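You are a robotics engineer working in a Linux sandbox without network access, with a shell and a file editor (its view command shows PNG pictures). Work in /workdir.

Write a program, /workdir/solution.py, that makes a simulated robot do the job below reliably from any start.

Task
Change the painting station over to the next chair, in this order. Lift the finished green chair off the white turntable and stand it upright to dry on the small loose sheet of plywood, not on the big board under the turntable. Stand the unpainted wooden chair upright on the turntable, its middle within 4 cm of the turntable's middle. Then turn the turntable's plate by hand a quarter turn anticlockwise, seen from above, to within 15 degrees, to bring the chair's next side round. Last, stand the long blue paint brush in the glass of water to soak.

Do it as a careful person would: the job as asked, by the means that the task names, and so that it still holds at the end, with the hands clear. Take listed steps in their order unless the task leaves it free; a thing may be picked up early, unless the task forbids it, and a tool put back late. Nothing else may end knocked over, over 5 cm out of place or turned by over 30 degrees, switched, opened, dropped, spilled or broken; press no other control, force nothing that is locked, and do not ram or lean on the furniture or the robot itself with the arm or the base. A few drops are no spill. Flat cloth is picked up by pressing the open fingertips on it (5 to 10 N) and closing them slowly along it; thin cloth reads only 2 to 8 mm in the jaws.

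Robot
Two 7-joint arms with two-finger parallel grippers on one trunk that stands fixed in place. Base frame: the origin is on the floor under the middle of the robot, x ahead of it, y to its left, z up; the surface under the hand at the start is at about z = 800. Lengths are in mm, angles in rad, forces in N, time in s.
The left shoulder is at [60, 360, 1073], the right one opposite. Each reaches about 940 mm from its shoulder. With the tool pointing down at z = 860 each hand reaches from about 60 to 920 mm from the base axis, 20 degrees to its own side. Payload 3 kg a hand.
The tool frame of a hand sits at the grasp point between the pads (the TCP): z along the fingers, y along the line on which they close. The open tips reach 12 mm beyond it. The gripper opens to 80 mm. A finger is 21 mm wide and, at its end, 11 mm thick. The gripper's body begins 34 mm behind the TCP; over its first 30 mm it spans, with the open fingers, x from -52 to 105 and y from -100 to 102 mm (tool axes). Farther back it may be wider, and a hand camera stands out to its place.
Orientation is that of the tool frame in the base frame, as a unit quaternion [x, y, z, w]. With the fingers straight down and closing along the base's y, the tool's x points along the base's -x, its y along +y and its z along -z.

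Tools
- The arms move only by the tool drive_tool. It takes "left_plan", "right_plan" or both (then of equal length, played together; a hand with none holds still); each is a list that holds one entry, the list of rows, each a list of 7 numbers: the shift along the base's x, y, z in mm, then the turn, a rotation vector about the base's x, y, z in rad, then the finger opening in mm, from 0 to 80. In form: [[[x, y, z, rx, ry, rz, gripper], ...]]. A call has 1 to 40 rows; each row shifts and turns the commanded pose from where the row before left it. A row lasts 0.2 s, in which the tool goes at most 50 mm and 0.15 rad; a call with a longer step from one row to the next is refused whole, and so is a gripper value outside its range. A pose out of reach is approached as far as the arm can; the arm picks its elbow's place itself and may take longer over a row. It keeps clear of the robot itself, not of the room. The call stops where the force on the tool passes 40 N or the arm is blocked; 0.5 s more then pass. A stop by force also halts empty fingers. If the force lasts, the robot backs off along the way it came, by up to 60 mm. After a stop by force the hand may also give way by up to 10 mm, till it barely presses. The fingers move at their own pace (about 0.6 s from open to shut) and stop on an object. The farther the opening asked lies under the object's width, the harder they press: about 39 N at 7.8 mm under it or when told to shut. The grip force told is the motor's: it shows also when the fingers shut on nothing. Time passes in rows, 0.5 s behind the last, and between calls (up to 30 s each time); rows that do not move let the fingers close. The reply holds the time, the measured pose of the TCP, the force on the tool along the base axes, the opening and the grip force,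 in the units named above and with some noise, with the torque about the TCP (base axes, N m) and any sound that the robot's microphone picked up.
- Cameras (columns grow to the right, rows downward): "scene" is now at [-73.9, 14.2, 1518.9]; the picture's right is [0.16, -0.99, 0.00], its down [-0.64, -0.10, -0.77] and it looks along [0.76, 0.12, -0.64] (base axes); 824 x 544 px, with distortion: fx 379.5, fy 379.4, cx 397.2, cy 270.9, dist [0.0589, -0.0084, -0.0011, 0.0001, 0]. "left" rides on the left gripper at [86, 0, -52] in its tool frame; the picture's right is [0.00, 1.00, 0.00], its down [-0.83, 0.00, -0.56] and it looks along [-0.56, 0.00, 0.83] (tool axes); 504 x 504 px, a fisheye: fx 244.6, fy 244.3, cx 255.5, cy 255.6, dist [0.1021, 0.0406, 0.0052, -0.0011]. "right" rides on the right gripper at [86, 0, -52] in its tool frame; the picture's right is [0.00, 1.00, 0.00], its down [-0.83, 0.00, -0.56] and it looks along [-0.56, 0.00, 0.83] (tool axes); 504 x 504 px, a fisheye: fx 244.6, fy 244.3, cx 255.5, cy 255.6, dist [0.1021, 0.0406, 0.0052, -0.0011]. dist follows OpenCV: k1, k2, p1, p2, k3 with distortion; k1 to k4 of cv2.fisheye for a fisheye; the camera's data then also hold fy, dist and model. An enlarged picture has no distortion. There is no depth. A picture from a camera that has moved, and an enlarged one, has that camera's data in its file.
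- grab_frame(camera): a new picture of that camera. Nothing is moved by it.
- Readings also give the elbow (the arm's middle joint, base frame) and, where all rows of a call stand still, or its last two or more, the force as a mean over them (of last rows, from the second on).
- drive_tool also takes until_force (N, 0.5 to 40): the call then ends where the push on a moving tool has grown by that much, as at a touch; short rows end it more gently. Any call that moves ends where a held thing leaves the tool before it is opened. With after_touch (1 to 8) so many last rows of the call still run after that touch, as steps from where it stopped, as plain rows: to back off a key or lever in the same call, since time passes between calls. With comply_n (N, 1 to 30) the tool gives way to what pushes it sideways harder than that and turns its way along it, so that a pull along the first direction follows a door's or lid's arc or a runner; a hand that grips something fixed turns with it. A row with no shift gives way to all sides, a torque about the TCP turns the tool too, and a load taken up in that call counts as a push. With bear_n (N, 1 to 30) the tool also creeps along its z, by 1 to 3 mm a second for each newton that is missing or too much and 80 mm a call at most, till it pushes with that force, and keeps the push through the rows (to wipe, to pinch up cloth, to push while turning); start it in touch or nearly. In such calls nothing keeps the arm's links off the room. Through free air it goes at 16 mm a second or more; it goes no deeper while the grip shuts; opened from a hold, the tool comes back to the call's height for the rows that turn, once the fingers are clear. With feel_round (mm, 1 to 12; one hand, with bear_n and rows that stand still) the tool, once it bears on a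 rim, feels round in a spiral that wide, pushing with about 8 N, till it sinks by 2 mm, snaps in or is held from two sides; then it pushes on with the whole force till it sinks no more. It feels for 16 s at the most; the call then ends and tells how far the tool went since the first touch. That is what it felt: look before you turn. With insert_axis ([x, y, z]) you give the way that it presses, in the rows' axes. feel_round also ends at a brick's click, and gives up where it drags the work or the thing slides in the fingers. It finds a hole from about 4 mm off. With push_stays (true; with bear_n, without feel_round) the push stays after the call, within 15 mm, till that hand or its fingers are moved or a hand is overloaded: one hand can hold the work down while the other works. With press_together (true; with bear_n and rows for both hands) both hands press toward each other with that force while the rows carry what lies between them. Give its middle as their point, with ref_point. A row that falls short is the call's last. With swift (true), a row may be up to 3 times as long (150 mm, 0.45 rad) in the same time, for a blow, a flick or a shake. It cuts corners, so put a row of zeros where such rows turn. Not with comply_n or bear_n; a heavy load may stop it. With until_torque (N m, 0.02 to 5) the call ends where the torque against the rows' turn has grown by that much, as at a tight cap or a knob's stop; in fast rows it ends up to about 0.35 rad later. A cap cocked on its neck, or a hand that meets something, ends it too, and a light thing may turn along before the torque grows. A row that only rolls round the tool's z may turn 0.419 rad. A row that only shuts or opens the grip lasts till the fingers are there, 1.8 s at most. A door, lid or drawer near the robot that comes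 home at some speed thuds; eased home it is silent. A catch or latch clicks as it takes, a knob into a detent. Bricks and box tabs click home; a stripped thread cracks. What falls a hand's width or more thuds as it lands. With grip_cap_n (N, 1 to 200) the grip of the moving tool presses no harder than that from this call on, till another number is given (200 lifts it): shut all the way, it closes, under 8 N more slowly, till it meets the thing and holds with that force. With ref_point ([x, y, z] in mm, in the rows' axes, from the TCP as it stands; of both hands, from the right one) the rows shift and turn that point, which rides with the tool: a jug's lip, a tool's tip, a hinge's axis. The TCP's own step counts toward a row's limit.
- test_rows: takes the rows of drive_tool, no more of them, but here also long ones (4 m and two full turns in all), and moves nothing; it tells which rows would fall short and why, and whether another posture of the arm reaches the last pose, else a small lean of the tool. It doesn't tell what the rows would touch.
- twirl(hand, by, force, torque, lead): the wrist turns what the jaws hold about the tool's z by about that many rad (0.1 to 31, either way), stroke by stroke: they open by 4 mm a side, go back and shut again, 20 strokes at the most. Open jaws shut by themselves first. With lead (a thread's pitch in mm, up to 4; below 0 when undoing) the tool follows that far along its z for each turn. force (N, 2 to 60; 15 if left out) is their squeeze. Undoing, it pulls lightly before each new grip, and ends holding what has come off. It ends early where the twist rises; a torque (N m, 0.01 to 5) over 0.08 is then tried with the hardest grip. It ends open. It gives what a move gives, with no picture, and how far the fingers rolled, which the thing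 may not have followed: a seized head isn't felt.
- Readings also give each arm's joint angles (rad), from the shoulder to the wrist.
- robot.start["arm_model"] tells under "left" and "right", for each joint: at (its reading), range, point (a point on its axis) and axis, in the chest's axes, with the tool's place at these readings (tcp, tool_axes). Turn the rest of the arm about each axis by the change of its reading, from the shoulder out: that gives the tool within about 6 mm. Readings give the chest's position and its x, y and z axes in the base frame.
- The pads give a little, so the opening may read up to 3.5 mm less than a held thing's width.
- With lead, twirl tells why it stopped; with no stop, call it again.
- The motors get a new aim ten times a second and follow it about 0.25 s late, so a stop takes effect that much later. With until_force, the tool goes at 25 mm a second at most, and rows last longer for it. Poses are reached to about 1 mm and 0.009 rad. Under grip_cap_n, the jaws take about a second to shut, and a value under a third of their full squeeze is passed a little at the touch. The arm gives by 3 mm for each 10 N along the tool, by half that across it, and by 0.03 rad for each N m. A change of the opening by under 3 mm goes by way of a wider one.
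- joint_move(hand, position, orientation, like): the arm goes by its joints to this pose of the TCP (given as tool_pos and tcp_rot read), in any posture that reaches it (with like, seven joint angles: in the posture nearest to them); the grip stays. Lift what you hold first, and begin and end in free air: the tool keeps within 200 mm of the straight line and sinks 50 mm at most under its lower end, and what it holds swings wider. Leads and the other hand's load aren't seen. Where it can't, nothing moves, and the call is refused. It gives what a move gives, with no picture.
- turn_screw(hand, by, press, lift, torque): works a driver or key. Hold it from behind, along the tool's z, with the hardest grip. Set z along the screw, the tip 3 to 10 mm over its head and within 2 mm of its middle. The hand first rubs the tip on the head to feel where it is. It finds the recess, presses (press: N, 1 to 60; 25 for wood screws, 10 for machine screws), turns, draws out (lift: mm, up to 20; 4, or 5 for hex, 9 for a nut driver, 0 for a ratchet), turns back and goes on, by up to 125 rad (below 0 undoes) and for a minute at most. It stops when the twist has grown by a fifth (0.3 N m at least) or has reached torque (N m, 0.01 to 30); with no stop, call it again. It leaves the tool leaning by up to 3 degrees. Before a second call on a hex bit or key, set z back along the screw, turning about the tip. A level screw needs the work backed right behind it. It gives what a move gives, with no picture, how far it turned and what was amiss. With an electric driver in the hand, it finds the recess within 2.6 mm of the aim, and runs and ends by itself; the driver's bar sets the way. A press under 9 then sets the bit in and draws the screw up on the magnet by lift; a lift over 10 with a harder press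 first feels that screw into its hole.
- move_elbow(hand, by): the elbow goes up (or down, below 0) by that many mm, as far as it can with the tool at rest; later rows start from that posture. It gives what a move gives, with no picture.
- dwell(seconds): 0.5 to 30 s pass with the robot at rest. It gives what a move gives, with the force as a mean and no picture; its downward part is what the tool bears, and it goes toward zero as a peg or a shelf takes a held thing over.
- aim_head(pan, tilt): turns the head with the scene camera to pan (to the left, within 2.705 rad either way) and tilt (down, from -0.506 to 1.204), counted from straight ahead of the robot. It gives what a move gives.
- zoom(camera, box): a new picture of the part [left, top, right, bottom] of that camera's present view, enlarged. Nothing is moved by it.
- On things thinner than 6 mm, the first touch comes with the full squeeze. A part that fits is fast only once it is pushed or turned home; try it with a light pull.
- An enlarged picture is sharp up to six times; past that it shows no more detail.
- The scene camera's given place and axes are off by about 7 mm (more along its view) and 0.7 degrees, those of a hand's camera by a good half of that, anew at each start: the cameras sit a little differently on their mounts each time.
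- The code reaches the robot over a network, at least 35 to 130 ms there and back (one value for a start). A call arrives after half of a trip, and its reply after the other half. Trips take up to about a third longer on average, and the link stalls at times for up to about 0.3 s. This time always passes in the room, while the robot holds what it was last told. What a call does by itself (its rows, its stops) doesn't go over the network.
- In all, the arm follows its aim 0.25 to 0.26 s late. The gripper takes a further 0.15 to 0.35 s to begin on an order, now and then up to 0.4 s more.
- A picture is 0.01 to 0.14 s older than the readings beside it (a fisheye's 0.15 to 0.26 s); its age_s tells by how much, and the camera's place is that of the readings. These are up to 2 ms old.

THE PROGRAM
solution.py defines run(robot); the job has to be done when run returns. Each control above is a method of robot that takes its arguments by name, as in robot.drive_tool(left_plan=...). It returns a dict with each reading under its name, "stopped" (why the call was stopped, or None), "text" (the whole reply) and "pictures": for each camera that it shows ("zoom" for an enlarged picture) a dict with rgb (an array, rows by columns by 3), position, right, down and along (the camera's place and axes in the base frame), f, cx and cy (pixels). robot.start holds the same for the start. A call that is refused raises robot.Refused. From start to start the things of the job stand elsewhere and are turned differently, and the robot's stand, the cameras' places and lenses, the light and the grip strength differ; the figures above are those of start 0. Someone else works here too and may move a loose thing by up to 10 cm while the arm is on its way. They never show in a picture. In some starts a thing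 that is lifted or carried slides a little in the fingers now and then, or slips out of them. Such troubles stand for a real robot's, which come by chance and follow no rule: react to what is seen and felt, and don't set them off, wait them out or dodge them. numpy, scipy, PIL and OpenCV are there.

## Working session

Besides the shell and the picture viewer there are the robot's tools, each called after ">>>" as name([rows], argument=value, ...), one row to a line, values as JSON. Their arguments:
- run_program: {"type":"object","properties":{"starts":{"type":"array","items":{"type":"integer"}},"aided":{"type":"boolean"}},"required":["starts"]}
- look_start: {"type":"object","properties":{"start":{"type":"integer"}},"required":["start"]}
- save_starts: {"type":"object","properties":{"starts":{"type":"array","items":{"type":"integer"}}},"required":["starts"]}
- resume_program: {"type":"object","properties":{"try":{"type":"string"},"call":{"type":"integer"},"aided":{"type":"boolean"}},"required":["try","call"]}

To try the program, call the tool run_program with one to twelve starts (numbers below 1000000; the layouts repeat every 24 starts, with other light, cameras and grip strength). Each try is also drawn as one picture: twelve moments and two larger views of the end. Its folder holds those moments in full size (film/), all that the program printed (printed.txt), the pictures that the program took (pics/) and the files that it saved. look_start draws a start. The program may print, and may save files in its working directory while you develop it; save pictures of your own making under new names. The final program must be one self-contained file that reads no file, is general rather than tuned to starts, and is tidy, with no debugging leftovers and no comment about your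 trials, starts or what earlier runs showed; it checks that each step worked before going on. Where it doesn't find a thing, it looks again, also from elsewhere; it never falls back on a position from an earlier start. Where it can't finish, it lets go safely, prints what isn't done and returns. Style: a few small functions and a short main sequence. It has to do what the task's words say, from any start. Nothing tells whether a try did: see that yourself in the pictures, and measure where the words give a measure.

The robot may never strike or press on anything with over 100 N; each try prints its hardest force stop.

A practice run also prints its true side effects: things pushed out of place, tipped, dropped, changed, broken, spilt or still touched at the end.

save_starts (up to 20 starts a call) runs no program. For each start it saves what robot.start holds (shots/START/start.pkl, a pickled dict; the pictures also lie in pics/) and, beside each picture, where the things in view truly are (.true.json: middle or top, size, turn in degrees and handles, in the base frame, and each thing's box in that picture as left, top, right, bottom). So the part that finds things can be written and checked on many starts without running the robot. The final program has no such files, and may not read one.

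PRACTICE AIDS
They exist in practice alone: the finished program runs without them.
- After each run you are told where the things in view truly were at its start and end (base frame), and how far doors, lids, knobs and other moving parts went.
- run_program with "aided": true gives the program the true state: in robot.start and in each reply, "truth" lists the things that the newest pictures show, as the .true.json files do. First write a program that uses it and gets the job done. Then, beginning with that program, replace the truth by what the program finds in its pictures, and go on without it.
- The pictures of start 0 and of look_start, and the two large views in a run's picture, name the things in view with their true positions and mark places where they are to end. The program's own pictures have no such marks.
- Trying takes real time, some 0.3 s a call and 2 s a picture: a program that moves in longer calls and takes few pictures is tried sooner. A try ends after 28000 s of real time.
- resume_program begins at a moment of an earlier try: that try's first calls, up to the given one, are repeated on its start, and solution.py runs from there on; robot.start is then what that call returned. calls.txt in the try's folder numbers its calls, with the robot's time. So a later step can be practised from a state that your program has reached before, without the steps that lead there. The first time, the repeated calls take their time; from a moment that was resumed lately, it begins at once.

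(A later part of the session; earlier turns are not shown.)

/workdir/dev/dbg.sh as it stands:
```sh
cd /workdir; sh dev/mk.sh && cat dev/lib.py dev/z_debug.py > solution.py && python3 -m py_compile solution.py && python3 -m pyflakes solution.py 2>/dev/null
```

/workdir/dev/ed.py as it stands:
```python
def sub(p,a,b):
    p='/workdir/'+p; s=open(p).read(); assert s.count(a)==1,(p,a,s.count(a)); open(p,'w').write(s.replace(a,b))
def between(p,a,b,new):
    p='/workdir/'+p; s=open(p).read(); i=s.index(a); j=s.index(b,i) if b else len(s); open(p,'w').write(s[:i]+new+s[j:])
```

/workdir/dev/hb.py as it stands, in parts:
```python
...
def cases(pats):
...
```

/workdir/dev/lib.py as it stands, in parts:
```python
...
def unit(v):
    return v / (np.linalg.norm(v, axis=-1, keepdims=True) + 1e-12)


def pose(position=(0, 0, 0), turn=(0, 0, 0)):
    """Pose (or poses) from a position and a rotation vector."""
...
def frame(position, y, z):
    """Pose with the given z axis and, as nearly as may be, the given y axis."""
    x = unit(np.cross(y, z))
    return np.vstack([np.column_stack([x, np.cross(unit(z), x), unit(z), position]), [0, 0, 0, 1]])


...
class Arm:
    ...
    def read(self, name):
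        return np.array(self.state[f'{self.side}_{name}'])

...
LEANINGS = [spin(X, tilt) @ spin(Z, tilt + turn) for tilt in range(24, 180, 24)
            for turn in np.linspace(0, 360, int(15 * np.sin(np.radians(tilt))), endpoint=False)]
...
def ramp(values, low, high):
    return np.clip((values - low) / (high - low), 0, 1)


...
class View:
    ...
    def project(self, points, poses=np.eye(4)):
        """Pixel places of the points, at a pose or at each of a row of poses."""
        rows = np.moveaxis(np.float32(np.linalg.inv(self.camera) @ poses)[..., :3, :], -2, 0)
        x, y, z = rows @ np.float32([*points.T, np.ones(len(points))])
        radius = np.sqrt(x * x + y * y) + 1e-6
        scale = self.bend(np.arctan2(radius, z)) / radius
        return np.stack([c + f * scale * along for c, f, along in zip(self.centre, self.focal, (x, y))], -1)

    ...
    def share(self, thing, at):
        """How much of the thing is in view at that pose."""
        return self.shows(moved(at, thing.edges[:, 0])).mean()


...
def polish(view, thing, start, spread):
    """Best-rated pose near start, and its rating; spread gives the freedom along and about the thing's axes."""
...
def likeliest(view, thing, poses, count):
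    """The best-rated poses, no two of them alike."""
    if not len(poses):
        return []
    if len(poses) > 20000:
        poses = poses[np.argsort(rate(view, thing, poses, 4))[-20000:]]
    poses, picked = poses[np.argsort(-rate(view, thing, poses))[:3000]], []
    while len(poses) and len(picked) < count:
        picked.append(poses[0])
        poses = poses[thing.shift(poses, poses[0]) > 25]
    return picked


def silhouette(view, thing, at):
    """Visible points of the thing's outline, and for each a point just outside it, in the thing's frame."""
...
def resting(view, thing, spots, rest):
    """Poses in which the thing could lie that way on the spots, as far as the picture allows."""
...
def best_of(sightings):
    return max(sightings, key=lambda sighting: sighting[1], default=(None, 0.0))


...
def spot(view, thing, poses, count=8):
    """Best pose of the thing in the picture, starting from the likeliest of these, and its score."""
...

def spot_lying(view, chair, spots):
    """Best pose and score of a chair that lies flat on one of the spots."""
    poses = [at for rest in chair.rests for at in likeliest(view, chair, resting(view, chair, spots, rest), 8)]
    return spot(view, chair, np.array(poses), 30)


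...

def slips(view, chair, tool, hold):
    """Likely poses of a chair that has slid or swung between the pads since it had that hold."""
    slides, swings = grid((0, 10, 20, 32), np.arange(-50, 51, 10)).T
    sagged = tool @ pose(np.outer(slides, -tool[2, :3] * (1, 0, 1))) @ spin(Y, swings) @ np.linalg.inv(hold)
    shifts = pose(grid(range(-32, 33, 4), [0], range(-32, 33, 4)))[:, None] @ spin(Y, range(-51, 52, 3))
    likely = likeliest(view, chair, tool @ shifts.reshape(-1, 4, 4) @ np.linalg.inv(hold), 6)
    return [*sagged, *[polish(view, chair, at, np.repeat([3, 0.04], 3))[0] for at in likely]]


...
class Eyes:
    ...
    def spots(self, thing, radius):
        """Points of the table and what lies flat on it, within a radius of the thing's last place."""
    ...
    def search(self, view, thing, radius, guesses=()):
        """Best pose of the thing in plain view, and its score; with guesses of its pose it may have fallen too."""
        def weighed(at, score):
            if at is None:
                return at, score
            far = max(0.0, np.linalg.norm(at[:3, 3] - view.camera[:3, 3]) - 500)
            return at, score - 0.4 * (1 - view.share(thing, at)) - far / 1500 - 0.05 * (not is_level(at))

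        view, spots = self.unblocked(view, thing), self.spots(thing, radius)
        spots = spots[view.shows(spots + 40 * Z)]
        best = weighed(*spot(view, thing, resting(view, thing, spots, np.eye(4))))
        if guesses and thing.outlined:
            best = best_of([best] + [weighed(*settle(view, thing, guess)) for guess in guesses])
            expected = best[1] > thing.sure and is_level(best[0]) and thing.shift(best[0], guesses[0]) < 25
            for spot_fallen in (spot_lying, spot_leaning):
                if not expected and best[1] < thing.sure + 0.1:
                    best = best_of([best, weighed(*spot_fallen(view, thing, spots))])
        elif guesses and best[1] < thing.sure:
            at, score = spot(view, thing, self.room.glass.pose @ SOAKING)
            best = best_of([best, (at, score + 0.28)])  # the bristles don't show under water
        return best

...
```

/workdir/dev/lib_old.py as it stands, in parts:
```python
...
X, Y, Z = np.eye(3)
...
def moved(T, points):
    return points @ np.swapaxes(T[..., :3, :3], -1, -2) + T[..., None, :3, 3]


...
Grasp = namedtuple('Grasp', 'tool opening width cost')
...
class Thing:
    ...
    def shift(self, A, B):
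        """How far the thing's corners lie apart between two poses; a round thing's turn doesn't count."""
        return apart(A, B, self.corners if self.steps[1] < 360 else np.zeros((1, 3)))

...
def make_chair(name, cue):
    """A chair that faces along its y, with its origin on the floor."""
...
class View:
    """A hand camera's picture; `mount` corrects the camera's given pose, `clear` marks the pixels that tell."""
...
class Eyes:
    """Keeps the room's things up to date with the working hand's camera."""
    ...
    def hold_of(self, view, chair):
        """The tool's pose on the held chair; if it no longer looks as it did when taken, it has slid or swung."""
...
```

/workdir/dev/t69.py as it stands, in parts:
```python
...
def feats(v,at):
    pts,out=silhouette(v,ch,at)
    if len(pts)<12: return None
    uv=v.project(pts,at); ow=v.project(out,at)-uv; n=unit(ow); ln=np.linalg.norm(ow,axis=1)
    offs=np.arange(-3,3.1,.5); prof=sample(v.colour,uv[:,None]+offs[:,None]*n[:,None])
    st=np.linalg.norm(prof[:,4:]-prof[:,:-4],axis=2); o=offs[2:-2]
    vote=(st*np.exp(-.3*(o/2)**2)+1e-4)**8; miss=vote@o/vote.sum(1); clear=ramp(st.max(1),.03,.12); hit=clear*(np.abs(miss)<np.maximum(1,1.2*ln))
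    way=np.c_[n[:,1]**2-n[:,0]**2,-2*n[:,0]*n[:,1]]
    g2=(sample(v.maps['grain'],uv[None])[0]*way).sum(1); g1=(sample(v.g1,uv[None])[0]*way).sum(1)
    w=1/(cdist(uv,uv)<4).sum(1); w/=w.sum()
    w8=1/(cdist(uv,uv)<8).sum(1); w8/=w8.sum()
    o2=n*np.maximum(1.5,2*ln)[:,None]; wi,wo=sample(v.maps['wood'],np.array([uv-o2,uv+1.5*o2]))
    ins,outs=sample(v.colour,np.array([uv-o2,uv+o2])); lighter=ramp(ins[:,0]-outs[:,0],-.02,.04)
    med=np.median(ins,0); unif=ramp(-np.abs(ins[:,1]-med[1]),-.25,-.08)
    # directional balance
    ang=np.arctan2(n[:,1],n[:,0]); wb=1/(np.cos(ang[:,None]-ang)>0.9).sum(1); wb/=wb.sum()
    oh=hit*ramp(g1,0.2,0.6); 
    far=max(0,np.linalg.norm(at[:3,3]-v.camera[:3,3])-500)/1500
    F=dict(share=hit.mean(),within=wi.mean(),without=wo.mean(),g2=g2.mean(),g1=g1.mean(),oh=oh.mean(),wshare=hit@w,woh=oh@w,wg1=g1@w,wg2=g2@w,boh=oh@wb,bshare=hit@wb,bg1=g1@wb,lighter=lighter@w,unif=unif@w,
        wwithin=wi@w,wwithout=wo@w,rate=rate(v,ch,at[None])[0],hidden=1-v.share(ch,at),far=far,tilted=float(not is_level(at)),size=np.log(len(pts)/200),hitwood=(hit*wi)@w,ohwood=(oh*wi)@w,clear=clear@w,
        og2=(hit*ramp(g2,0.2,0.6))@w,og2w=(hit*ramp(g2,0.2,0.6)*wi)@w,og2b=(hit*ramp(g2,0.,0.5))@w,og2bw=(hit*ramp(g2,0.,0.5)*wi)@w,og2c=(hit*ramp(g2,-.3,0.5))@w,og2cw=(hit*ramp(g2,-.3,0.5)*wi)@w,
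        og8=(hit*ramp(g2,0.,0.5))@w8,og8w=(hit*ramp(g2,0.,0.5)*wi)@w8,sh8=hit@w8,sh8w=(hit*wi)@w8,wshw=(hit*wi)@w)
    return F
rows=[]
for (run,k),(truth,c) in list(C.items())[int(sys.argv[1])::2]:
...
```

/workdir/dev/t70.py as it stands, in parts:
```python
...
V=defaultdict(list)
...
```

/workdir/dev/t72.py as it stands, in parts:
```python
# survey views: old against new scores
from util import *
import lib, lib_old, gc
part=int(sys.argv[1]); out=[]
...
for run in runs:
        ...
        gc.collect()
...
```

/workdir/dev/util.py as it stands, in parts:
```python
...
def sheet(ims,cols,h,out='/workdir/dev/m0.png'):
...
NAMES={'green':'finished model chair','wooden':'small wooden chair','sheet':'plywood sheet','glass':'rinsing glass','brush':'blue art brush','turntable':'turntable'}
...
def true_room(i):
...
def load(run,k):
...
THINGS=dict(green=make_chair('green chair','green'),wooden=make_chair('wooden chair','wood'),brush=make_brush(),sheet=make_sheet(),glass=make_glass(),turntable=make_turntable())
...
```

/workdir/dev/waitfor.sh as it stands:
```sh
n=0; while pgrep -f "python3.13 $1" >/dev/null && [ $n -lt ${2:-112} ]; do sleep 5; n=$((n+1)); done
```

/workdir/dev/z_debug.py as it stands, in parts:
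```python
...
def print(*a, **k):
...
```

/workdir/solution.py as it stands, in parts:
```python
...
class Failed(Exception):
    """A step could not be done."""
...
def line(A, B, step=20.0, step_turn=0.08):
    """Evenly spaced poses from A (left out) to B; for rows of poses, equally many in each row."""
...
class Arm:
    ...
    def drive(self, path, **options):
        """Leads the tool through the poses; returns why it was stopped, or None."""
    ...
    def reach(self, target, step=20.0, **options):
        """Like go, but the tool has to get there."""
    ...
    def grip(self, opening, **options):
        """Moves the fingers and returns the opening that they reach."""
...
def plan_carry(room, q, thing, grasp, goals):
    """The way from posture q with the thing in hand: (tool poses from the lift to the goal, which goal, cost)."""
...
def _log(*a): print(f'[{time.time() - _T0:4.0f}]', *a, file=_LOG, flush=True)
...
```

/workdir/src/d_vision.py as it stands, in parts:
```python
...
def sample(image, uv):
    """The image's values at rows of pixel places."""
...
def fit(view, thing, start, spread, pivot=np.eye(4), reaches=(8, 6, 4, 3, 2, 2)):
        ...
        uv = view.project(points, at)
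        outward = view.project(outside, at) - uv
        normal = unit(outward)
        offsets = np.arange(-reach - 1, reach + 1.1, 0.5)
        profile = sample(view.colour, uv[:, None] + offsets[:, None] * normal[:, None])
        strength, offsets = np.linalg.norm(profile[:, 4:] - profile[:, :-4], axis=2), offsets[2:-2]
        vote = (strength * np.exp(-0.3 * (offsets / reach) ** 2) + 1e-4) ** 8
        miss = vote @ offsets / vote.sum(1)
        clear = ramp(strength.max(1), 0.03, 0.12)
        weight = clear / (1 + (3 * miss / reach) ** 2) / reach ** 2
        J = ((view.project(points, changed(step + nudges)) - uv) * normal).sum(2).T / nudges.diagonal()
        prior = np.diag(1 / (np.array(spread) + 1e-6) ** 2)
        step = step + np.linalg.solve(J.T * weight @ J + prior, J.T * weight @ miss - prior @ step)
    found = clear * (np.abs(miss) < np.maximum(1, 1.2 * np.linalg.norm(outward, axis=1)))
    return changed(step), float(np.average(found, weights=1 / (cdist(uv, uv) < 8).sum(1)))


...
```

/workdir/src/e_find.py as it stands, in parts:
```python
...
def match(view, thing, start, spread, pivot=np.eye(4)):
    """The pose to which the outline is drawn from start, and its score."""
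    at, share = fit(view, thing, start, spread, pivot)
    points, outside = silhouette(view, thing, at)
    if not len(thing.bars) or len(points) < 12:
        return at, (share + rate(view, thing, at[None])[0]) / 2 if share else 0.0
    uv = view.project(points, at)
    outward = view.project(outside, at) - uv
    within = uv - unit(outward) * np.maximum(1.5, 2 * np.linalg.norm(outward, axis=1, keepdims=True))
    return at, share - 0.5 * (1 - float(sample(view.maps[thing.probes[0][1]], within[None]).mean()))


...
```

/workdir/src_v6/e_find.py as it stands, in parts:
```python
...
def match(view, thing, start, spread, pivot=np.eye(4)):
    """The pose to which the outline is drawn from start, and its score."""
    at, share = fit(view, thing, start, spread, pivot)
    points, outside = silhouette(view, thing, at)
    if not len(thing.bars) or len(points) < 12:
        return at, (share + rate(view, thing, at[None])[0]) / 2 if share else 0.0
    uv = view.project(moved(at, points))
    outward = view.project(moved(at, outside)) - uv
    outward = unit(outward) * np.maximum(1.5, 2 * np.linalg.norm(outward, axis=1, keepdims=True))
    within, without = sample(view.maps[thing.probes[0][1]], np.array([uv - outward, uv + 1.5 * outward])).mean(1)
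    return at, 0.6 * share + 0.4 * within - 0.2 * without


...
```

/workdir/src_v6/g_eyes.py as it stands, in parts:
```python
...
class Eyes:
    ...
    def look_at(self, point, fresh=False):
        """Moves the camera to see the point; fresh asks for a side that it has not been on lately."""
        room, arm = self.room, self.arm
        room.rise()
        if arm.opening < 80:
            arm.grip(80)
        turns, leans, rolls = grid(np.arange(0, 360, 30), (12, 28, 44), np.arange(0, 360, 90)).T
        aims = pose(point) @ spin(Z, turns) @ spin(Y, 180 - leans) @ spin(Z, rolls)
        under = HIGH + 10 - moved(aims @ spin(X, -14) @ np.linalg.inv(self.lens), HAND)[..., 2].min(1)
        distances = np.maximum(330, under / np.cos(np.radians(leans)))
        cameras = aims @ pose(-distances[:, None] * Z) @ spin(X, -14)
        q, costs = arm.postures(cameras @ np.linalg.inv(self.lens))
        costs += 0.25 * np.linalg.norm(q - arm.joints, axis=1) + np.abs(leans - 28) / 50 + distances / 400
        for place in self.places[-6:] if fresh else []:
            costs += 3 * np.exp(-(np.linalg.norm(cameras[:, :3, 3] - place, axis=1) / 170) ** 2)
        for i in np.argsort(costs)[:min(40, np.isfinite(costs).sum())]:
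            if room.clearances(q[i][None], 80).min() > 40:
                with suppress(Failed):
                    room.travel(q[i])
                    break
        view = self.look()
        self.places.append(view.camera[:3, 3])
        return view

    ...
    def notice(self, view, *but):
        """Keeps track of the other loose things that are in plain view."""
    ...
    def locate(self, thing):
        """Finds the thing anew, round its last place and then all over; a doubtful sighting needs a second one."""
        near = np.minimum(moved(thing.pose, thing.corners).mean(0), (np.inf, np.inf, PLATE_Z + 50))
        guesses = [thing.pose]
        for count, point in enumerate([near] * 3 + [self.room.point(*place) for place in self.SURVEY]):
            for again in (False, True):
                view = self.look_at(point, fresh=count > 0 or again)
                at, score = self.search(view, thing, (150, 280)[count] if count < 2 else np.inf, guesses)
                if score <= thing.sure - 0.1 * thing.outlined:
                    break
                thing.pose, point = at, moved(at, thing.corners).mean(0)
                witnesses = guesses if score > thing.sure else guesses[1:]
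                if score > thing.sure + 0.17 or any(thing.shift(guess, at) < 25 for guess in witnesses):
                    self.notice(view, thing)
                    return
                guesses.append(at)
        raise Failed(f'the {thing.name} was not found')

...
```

```bash
cd /workdir/dev; python3 - <<'E'
s=open('/workdir/dev/t69.py').read()
s=s.replace("    return F\n","""    for tol in (1,1.25,1.5):
        for lo,hi in ((.03,.12),(.02,.08),(.04,.16)):
            F['v',tol,hi]=(ramp(st.max(1),lo,hi)*(np.abs(miss)<np.maximum(tol,1.2*ln)))@w8
            F['o',tol,hi]=(ramp(st.max(1),lo,hi)*(np.abs(miss)<np.maximum(tol,1.2*ln))*ramp(g2,-.3,.5))@w8
    return F
""")
open('/workdir/dev/t69.py','w').write(s)
E
export OMP_NUM_THREADS=1; python3 t69.py 0 & python3 t69.py 1; wait; python3 t75.py; cat > t76.py <<'E'
from t70 import *
import itertools
U=pickle.load(open('upright.pkl','rb')); pen=lambda F:-.4*F['hidden']-F['far']-.05*F['tilted']
for key in [k for k in U[0] if isinstance(k,tuple)]:
    K=[key,'within','without']; vec=lambda F:[F[k] for k in K]+[pen(F)]
    T=[];E=[]
    for c in V.values():
        t=np.array([vec(r[7]) for r in c if 0<=r[5]<15]); e=np.array([vec(r[7]) for r in c if r[6]>60 and r[5]>0])
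        if len(t): T.append(t)
        if len(e): E.append(e)
    Uv=np.array([vec(F) for F in U]); w=np.array([.8,.2,-.1,1]); t=np.array([(x@w).max() for x in T]); e=np.array([(x@w).max() for x in E]); u=Uv@w
    th=np.percentile(e,[90,97,100]); sc=np.mean([(t>x).mean()+(u>x).mean() for x in th])/2
    print(f'{sc:.3f}',key,th,np.percentile(t,[5,25,50]),np.percentile(u,[0,10,50]),np.array([(t>x).mean() for x in th]),np.array([(u>x).mean() for x in th]))
E
python3 t76.py
```

```text
0.932 ('v', 1, 0.12) [0.58 0.63 0.68] [0.61 0.74 0.78] [0.52 0.72 0.83] [0.99 0.89 0.86] [0.97 0.95 0.92]
0.936 ('o', 1, 0.12) [0.52 0.58 0.63] [0.57 0.67 0.71] [0.5  0.65 0.79] [0.99 0.93 0.85] [0.97 0.97 0.9 ]
0.958 ('v', 1, 0.08) [0.6  0.65 0.7 ] [0.67 0.76 0.81] [0.53 0.75 0.86] [1.   0.97 0.91] [0.97 0.95 0.95]
0.960 ('o', 1, 0.08) [0.54 0.59 0.65] [0.61 0.69 0.74] [0.51 0.69 0.81] [1.   0.97 0.89] [0.97 0.97 0.95]
0.900 ('v', 1, 0.16) [0.55 0.61 0.64] [0.55 0.68 0.73] [0.5  0.64 0.75] [0.93 0.87 0.83] [0.95 0.95 0.87]
0.892 ('o', 1, 0.16) [0.5  0.56 0.61] [0.51 0.63 0.67] [0.49 0.59 0.72] [0.96 0.87 0.78] [0.95 0.95 0.85]
0.941 ('v', 1.25, 0.12) [0.62 0.66 0.74] [0.64 0.78 0.81] [0.57 0.76 0.87] [0.99 0.93 0.83] [0.97 0.97 0.95]
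0.928 ('o', 1.25, 0.12) [0.56 0.6  0.69] [0.59 0.69 0.75] [0.55 0.71 0.83] [0.99 0.92 0.79] [0.97 0.97 0.92]
0.955 ('v', 1.25, 0.08) [0.64 0.7  0.75] [0.72 0.81 0.84] [0.58 0.81 0.9 ] [1.   0.96 0.87] [0.97 0.97 0.95]
0.953 ('o', 1.25, 0.08) [0.57 0.61 0.69] [0.65 0.72 0.76] [0.56 0.74 0.85] [1.   0.97 0.85] [0.97 0.97 0.95]
0.906 ('v', 1.25, 0.16) [0.59 0.61 0.68] [0.57 0.71 0.76] [0.54 0.68 0.79] [0.93 0.88 0.78] [0.97 0.97 0.9 ]
0.904 ('o', 1.25, 0.16) [0.54 0.58 0.64] [0.53 0.65 0.69] [0.53 0.65 0.76] [0.93 0.89 0.76] [0.97 0.97 0.9 ]
0.923 ('v', 1.5, 0.12) [0.64 0.71 0.78] [0.66 0.8  0.82] [0.63 0.79 0.89] [0.98 0.89 0.82] [0.97 0.97 0.9 ]
0.897 ('o', 1.5, 0.12) [0.58 0.65 0.73] [0.6  0.71 0.75] [0.6  0.71 0.84] [0.98 0.92 0.64] [1.   0.97 0.87]
0.951 ('v', 1.5, 0.08) [0.68 0.73 0.79] [0.74 0.83 0.85] [0.64 0.85 0.93] [1.   0.95 0.86] [0.97 0.97 0.95]
0.930 ('o', 1.5, 0.08) [0.59 0.65 0.73] [0.68 0.73 0.77] [0.61 0.75 0.87] [1.   0.95 0.74] [1.   0.97 0.92]
0.895 ('v', 1.5, 0.16) [0.62 0.65 0.72] [0.59 0.73 0.77] [0.6  0.71 0.82] [0.92 0.87 0.76] [0.97 0.97 0.87]
0.881 ('o', 1.5, 0.16) [0.56 0.6  0.68] [0.54 0.66 0.71] [0.58 0.67 0.77] [0.93 0.89 0.69] [1.   0.97 0.79]
```

```bash
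cd /workdir; python3 - <<'E'
import sys; sys.path.insert(0,'dev')
from ed import *
sub('src/d_vision.py','clear = ramp(strength.max(1), 0.03, 0.12)','clear = ramp(strength.max(1), 0.02, 0.08)')
sub('src/e_find.py','''    within = uv - unit(outward) * np.maximum(1.5, 2 * np.linalg.norm(outward, axis=1, keepdims=True))
    return at, share - 0.5 * (1 - float(sample(view.maps[thing.probes[0][1]], within[None]).mean()))
''','''    outward = unit(outward) * np.maximum(1.5, 2 * np.linalg.norm(outward, axis=1, keepdims=True))
    within, without = sample(view.maps[thing.probes[0][1]], np.array([uv - outward, uv + 1.5 * outward])).mean(1)
    return at, 0.8 * share + 0.2 * within - 0.1 * without
''')
E
sh dev/mk.sh; cd dev; export OMP_NUM_THREADS=1; python3 t72.py 0 & timeout 570 python3 t72.py 1; wait; python3 t73.py
```

```text
green chair 21 new [0.82 0.82 0.91 0.96] old [0.81 0.82 0.91 0.95] missed []
   false [(0.35, '219', 5, 460), (0.37, '103', 5, 400), (0.38, '214', 5, 298), (0.39, '226', 2, 289), (0.43, '217', 8, 473), (0.66, '206', 6, 90)]
wooden chair 39 new [0.61 0.75 0.87 0.95] old [0.64 0.75 0.84 0.93] missed []
   false [(0.53, '226', 3, 631), (0.57, '103', 3, 600), (0.57, '223', 3, 602), (0.6, '223', 2, 91), (0.61, '207', 3, 596), (0.62, '217', 8, 68)]
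plywood sheet 28 new [0.57 0.75 0.95 1.  ] old [0.57 0.74 0.94 1.  ] missed [('222', 6, np.float64(0.47), 685), ('222', 6, np.float64(0.47), 687)]
   false [(0.41, '217', 9, 604), (0.43, '103', 5, 223), (0.44, '216', 4, 528), (0.47, '220', 3, 514), (0.47, '222', 6, 685), (0.47, '222', 6, 687)]
turntable 10 new [0.87 0.87 0.97 1.02] old [0.88 0.9  0.97 1.02] missed []
   false [(0.43, '203', 3, 818), (0.43, '223', 3, 785), (0.43, '225', 3, 780), (0.47, '226', 2, 521), (0.5, '219', 6, 796), (0.53, '203', 2, 529)]
```

```bash
cd /workdir/dev; cat > hb5.py <<'E'
from hb import *
import lib_old, gc
def ask(L,v,name,at):
    class E: pass
    th=L.make_chair(name+' chair',{'green':'green','wooden':'wood'}[name]); E.arm=E(); E.arm.tool=v.d['tool']; hold=np.linalg.inv(at)@v.d['tool']
    th.hold=Grasp(hold,0,0,0); E.taken=hold,0*v.maps['grain'],v.clear>0
    if L is lib_old: w=L.View.__new__(L.View); w.__dict__=v.__dict__; v=w
    return v.d['tool']@np.linalg.inv(L.Eyes.hold_of(E,v,th))
errs=[]
for n,(run,k,name,at,old,oldtilt) in enumerate([c for i,c in enumerate(cases(sys.argv[2:])) if c[4]>6 or i%4==0]):
    if n%2!=int(sys.argv[1]): continue
    v=load(run,k); a,b=ask(lib_old,v,name,at),ask(lib,v,name,at); th=THINGS[name]; t=v.d['truth'].get(NAMES[name]); tilt=lambda p:np.degrees(np.arccos(min(1,p[2,2])))
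    e=[np.linalg.norm(moved(p,85*Z[None])[0]-t['centre']) for p in (a,b)] if t else None
    if e: errs.append(e)
    if th.shift(a,b)>7: print(run,k,name,f'logged {old:.0f}/{oldtilt:.0f} old {th.shift(a,at):.0f}/{tilt(a):.0f} new {th.shift(b,at):.0f}/{tilt(b):.0f} diff {th.shift(a,b):.0f}',np.round(e) if e else '',t['tilt'] if t else '',flush=True)
    gc.collect()
print('of',n+1,np.mean(errs,0),len(errs))
E
export OMP_NUM_THREADS=1; nohup python3 hb5.py 0 009 010 011 028 029 030 031 > c0.txt 2>&1 &
export OMP_NUM_THREADS=1; nohup python3 hb5.py 1 009 010 011 028 029 030 031 > c1.txt 2>&1 &
sleep 3; cd /workdir/dev; sh waitfor.sh hb5.py; cat c0.txt c1.txt
```

```text
030_start216 12 wooden logged 10/0 old 10/0 new 26/10 diff 25  
030_start222 15 wooden logged 35/12 old 33/12 new 34/11 diff 22  
030_start222 17 wooden logged 33/1 old 33/1 new 5/2 diff 34  
031_start222 16 wooden logged 5/2 old 33/1 new 6/2 diff 35  
of 87 [3.55 3.67] 15
011_start24 14 wooden logged 2/0 old 9/3 new 8/2 diff 14 [3. 5.] 2
030_start213 24 wooden logged 11/5 old 11/5 new 34/14 diff 29  
030_start213 30 wooden logged 11/3 old 17/5 new 11/4 diff 8  
030_start215 19 wooden logged 1/0 old 2/1 new 9/2 diff 8  
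030_start222 14 wooden logged 18/3 old 18/3 new 12/2 diff 11  
030_start222 18 wooden logged 24/2 old 23/2 new 3/1 diff 21  
030_start222 24 wooden logged 17/1 old 17/1 new 8/2 diff 11  
of 87 [2.86 2.97] 14
```

```bash
cd /workdir/dev; cat > hb6.py <<'E'
import sys; want=[(a.split(':')[0],int(a.split(':')[1])) for a in sys.argv[1:]]
src=open('hb5.py').read(); exec(src[:src.index('errs=[]')]); ims=[]
for run,k,name,at,old,_ in cases(sorted({w[0] for w in want})):
    if (run,k) not in want: continue
    v=load(run,k); th=THINGS[name]; bare=View(v.picture,0,v.d['mount'])
    for p in (ask(lib_old,v,name,at),ask(lib,v,name,at)):
        im=cv2.resize(v.picture['rgb'],None,fx=2,fy=2,interpolation=cv2.INTER_CUBIC); pts,_=silhouette(v,th,p)
        for u in (v.project(pts,p)+.5)*2-.5: cv2.circle(im,tuple(u.round().astype(int)),3,(255,0,0),-1)
        im=im[330:900,200:820].copy(); cv2.putText(im,f'{run[-3:]}/{k}',(5,30),0,1,(0,0,255),2); ims.append(im)
sheet(ims,4,400)
E
OMP_NUM_THREADS=1 python3 hb6.py 030_start216:12 030_start222:15 030_start222:17 031_start222:16 030_start213:24 030_start222:18
```

```text
(no output)
```

View /workdir/dev/m0.png

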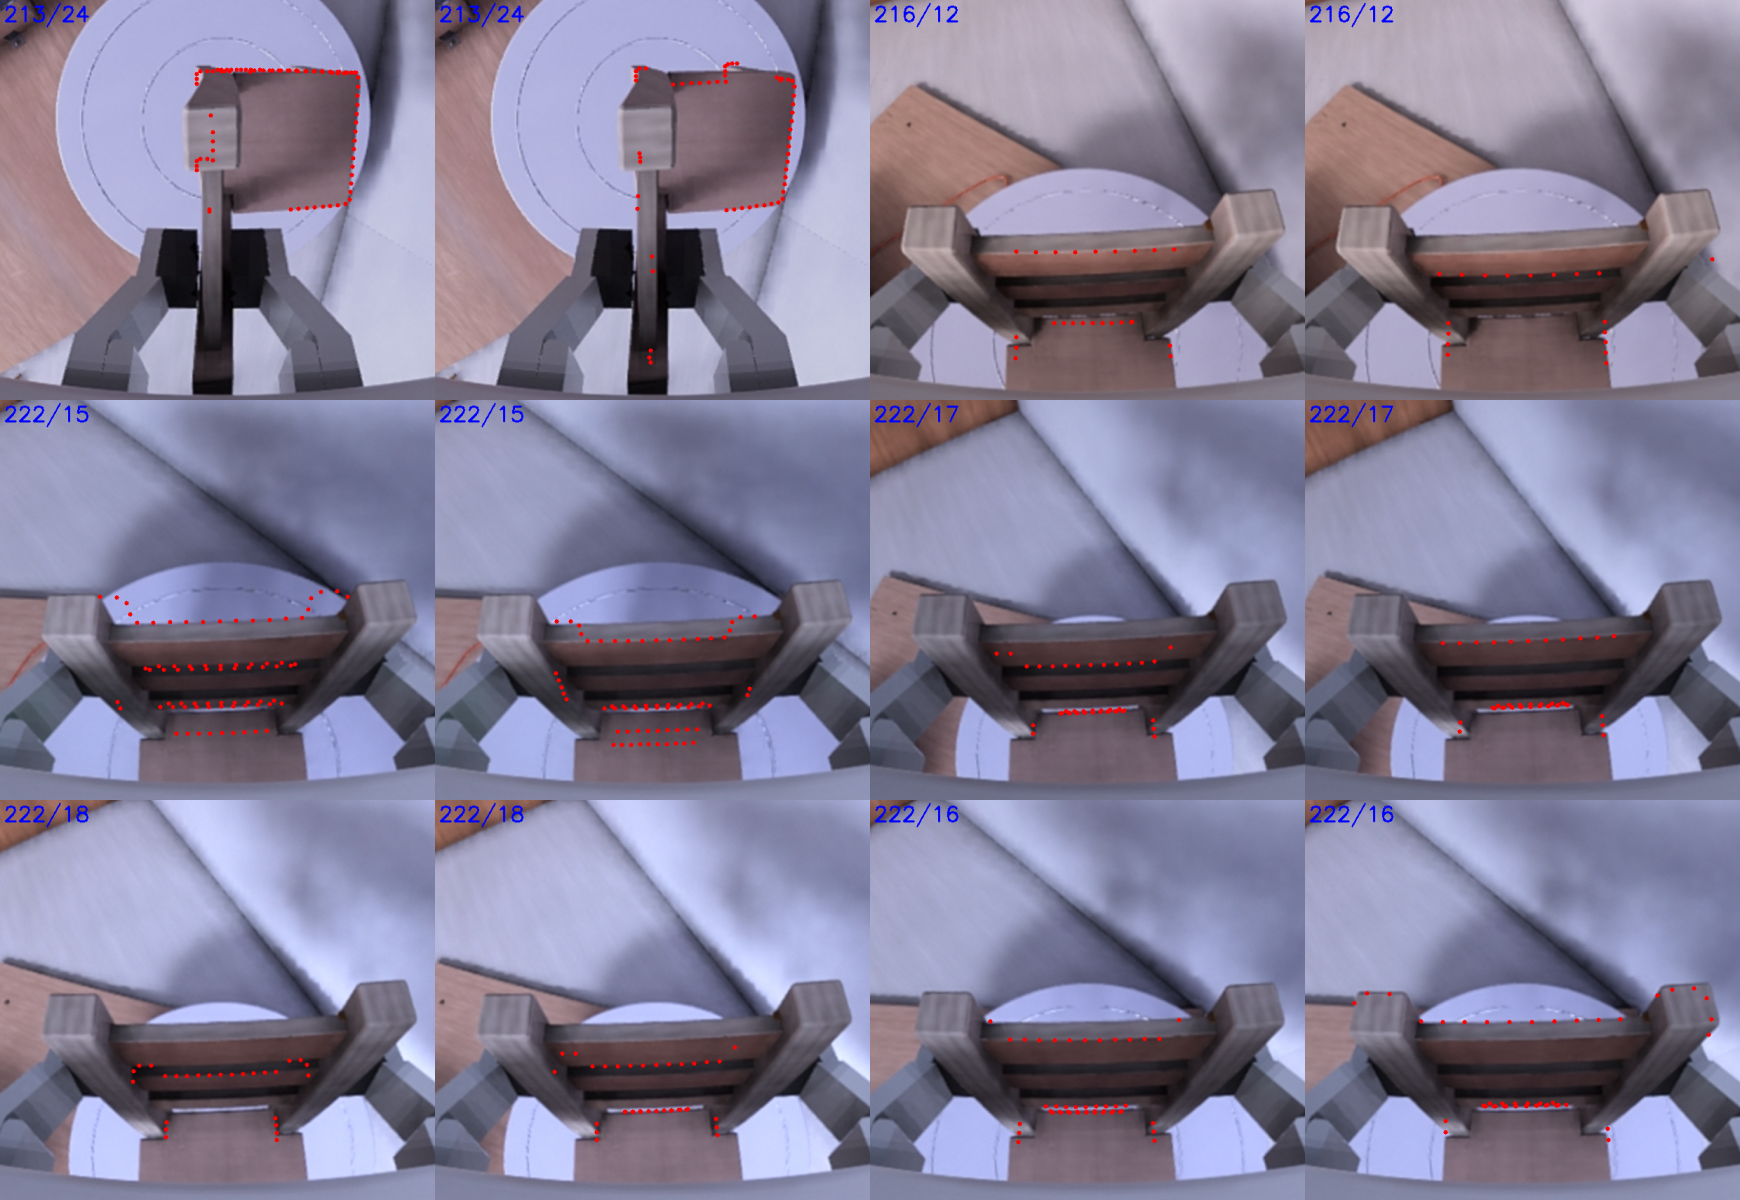

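```bash
cd /workdir; python3 - <<'E'
import sys; sys.path.insert(0,'dev')
from ed import *
between('src/e_find.py','def spot_lying(','def slips(','''def spot_fallen(view, chair, spots):
    """Best pose and score of a chair that lies flat on one of the spots, or is tilted in any way near a likely one."""
    def likely(rests, spots, count):
        return np.array([at for rest in rests for at in likeliest(view, chair, resting(view, chair, spots, rest), count)])

    lying = likely(chair.rests, spots, 8)
    if not len(lying):
        return None, 0.0
    seats = moved(np.array(likeliest(view, chair, lying, 12)), chair.heart[0][None])[:, 0]
    leaning = likely(LEANINGS, spots[cdist(spots[:, :2], seats[:, :2]).min(1) < 50][::3], 4)
    leaning = [polish(view, chair, at, np.repeat([6, 0.15], 3))[0] for at in likeliest(view, chair, leaning, 80)]
    return best_of(spot(view, chair, np.array(poses), 30) for poses in (lying, leaning))


''')
sub('src/g_eyes.py','''            for spot_fallen in (spot_lying, spot_leaning):
                if not expected and best[1] < thing.sure + 0.1:
                    best = best_of([best, weighed(*spot_fallen(view, thing, spots))])
''','''            if not expected and best[1] < thing.sure + 0.17:
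                best = best_of([best, weighed(*spot_fallen(view, thing, spots))])
''')
sub('src/d_vision.py','picked.append(poses[0])','picked.append(poses[0].copy())')
E
sh dev/mk.sh; cat > dev/t77.py <<'E'
from util import *
import lib, gc
TP=pickle.load(open('truep.pkl','rb')); part=int(sys.argv[1])
items=[(r,k,TP[r,k]) for r,k in TP if (TP[r,k][2,2]<.99 or k%2)]
extra=[('033_start103',k,(996,-144,844)) for k in (0,1,2,4,6,7,11,15,17,27,29)]+[('031_start103',k,(769,-132,843)) for k in (26,27,28,29,33,34,36)]+[('012_start113',k,(730,-385,860)) for k in (30,31,35,38,39)]
def room_of(v):
    room=true_room(0)
    for t in room.things+[room.wall]:
        if v.d['poses'].get(t.name) is not None: t.pose=v.d['poses'][t.name]
    room.board.pose=room.others.pose=room.brink.pose=frame(room.turntable.pose[:3,3],room.wall.pose[:3,1],Z); return room
for run,k,truth in (extra+items)[part::2]:
    v=load(run,k); room=room_of(v); e=Eyes(room); ch=room.wooden; t0=time.time()
    if run<'034_': rad=np.inf
    else:
        if v.share(ch,truth)<0.6: continue
        ch.pose=pose(moved(truth,85*Z[None])[0]+(40,-30,0)); rad=280
    at,s=e.search(v,ch,rad,[pose((0,0,100))@ch.pose])
    print(run,k,f'{time.time()-t0:.0f}s {s:.2f}',f'{ch.shift(at,truth):.0f}' if run>'034_' else f'{np.linalg.norm(moved(at,85*Z[None])[0]-truth):.0f}c',flush=True); gc.collect()
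E
cd dev; export OMP_NUM_THREADS=1; nohup python3 t77.py 0 > c0.txt 2>&1 & 
export OMP_NUM_THREADS=1; nohup python3 t77.py 1 > c1.txt 2>&1 &
sleep 3; cd /workdir/dev; sh waitfor.sh t77.py; cat c0.txt c1.txt | wc -l
```

```text
39
```

```bash
cd /workdir/dev; sh waitfor.sh t77.py; cat c0.txt c1.txt | wc -l
```

```text
80
```

```bash
cd /workdir/dev; sh waitfor.sh t77.py; cat c0.txt c1.txt | sort -k1,1 -k2,2n | awk '{if($1!=p){printf "\n%s: ",$1;p=$1} printf "%s:%s/%s ",$2,$4,$5; t+=$3} END{print "\n", t/NR}'
```

```text
012_start113: 30:0.89/22c 31:0.90/23c 35:0.75/22c 38:0.61/769c 39:0.54/721c 
031_start103: 26:0.75/15c 27:0.80/5c 28:0.74/8c 29:0.63/5c 33:0.75/10c 34:0.59/442c 36:0.77/4c 
033_start103: 0:0.62/73c 1:0.61/12c 2:0.63/224c 4:0.55/12c 6:0.41/8c 7:0.45/748c 11:0.69/775c 15:0.49/600c 17:0.61/116c 27:0.73/7c 29:0.61/42c 
034_start101: 9:0.71/15 11:0.79/3 15:0.78/7 16:0.76/8 17:0.81/10 18:0.77/8 19:0.75/11 20:0.76/10 21:0.77/7 
034_start103: 5:0.86/6 6:0.74/5 7:0.67/6 8:0.85/7 9:0.82/18 10:0.86/6 11:0.86/6 
034_start104: 7:0.80/2 9:0.83/3 13:0.85/5 14:0.84/6 15:0.88/4 16:0.91/7 17:0.88/6 18:0.87/6 19:0.89/6 
034_start107: 6:0.79/9 7:0.78/5 8:0.82/22 9:0.81/7 10:0.81/6 11:0.87/8 12:0.82/6 
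034_start108: 7:0.81/7 8:0.80/4 9:0.81/7 10:0.80/7 11:0.81/5 12:0.76/6 13:0.78/7 
034_start112: 6:0.87/3 7:0.86/3 8:0.78/5 9:0.77/9 10:0.86/3 11:0.81/5 12:0.75/5 
034_start113: 6:0.83/2 7:0.78/3 8:0.83/4 9:0.85/5 10:0.81/7 11:0.83/3 12:0.75/6 
034_start114: 9:0.90/5 10:0.89/6 11:0.87/6 12:0.87/5 13:0.90/7 14:0.90/7 
034_start115: 7:0.89/4 9:0.86/4 13:0.73/5 15:0.73/4 17:0.53/223 19:0.73/9 21:0.82/8 
034_start116: 6:0.81/8 7:0.81/9 8:0.72/5 9:0.82/7 10:0.82/5 11:0.73/11 12:0.70/29 
034_start117: 7:0.86/3 8:0.81/4 9:0.80/4 10:0.89/4 11:0.86/4 12:0.87/4 
034_start118: 6:0.82/5 7:0.82/5 8:0.55/186 9:0.70/84 10:0.77/11 11:0.85/10 12:0.81/11 
 26.3028
```

```bash
cd /workdir; python3 - <<'E'
import sys; sys.path.insert(0,'dev')
from ed import *
between('src/g_eyes.py','                if score <= thing.sure - 0.1 * thing.outlined:','                guesses.append(at)','''                agreed = at is not None and any(thing.shift(guess, at) < 25 for guess in guesses)
                if score <= thing.sure - 0.1 * (agreed and thing.outlined):
                    break
                thing.pose, point = at, moved(at, thing.corners).mean(0)
                if agreed or score > thing.sure + 0.17:
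                    self.notice(view, thing)
                    return
''')
sub('src/g_eyes.py','''        for place in self.places[-6:] if fresh else []:
''','''        costs[cameras[:, 0, 3] < arm.shoulder[0] + 80] = np.inf
        for place in self.places[-6:] if fresh else []:
''')
E
sh dev/dbg.sh; cat > dev/z_drop2.py <<'E'

_carry = carry; _DROPS = []
def carry(room, eyes, thing, goals):
    if thing is room.wooden and not _DROPS:
        _DROPS.append(1); arm = room.arm
        stops, goal, _ = plan_carry(room, arm.joints, thing, thing.hold, goals)
        rng = np.random.default_rng(int(abs(thing.pose[0, 3]) * 10))
        way = line(stops[0], stops[1], 10)
        arm.reach(stops[0], step=10); arm.drive(way[:max(1, int(len(way) * rng.uniform(0.2, 0.8)))][::2] )
        arm.grip(30); arm.grip(0); _log('DROPPED')
        raise Failed('test drop')
    return _carry(room, eyes, thing, goals)
E
cat dev/z_drop2.py >> solution.py; python3 -m py_compile solution.py
```

```text
(no output)
```

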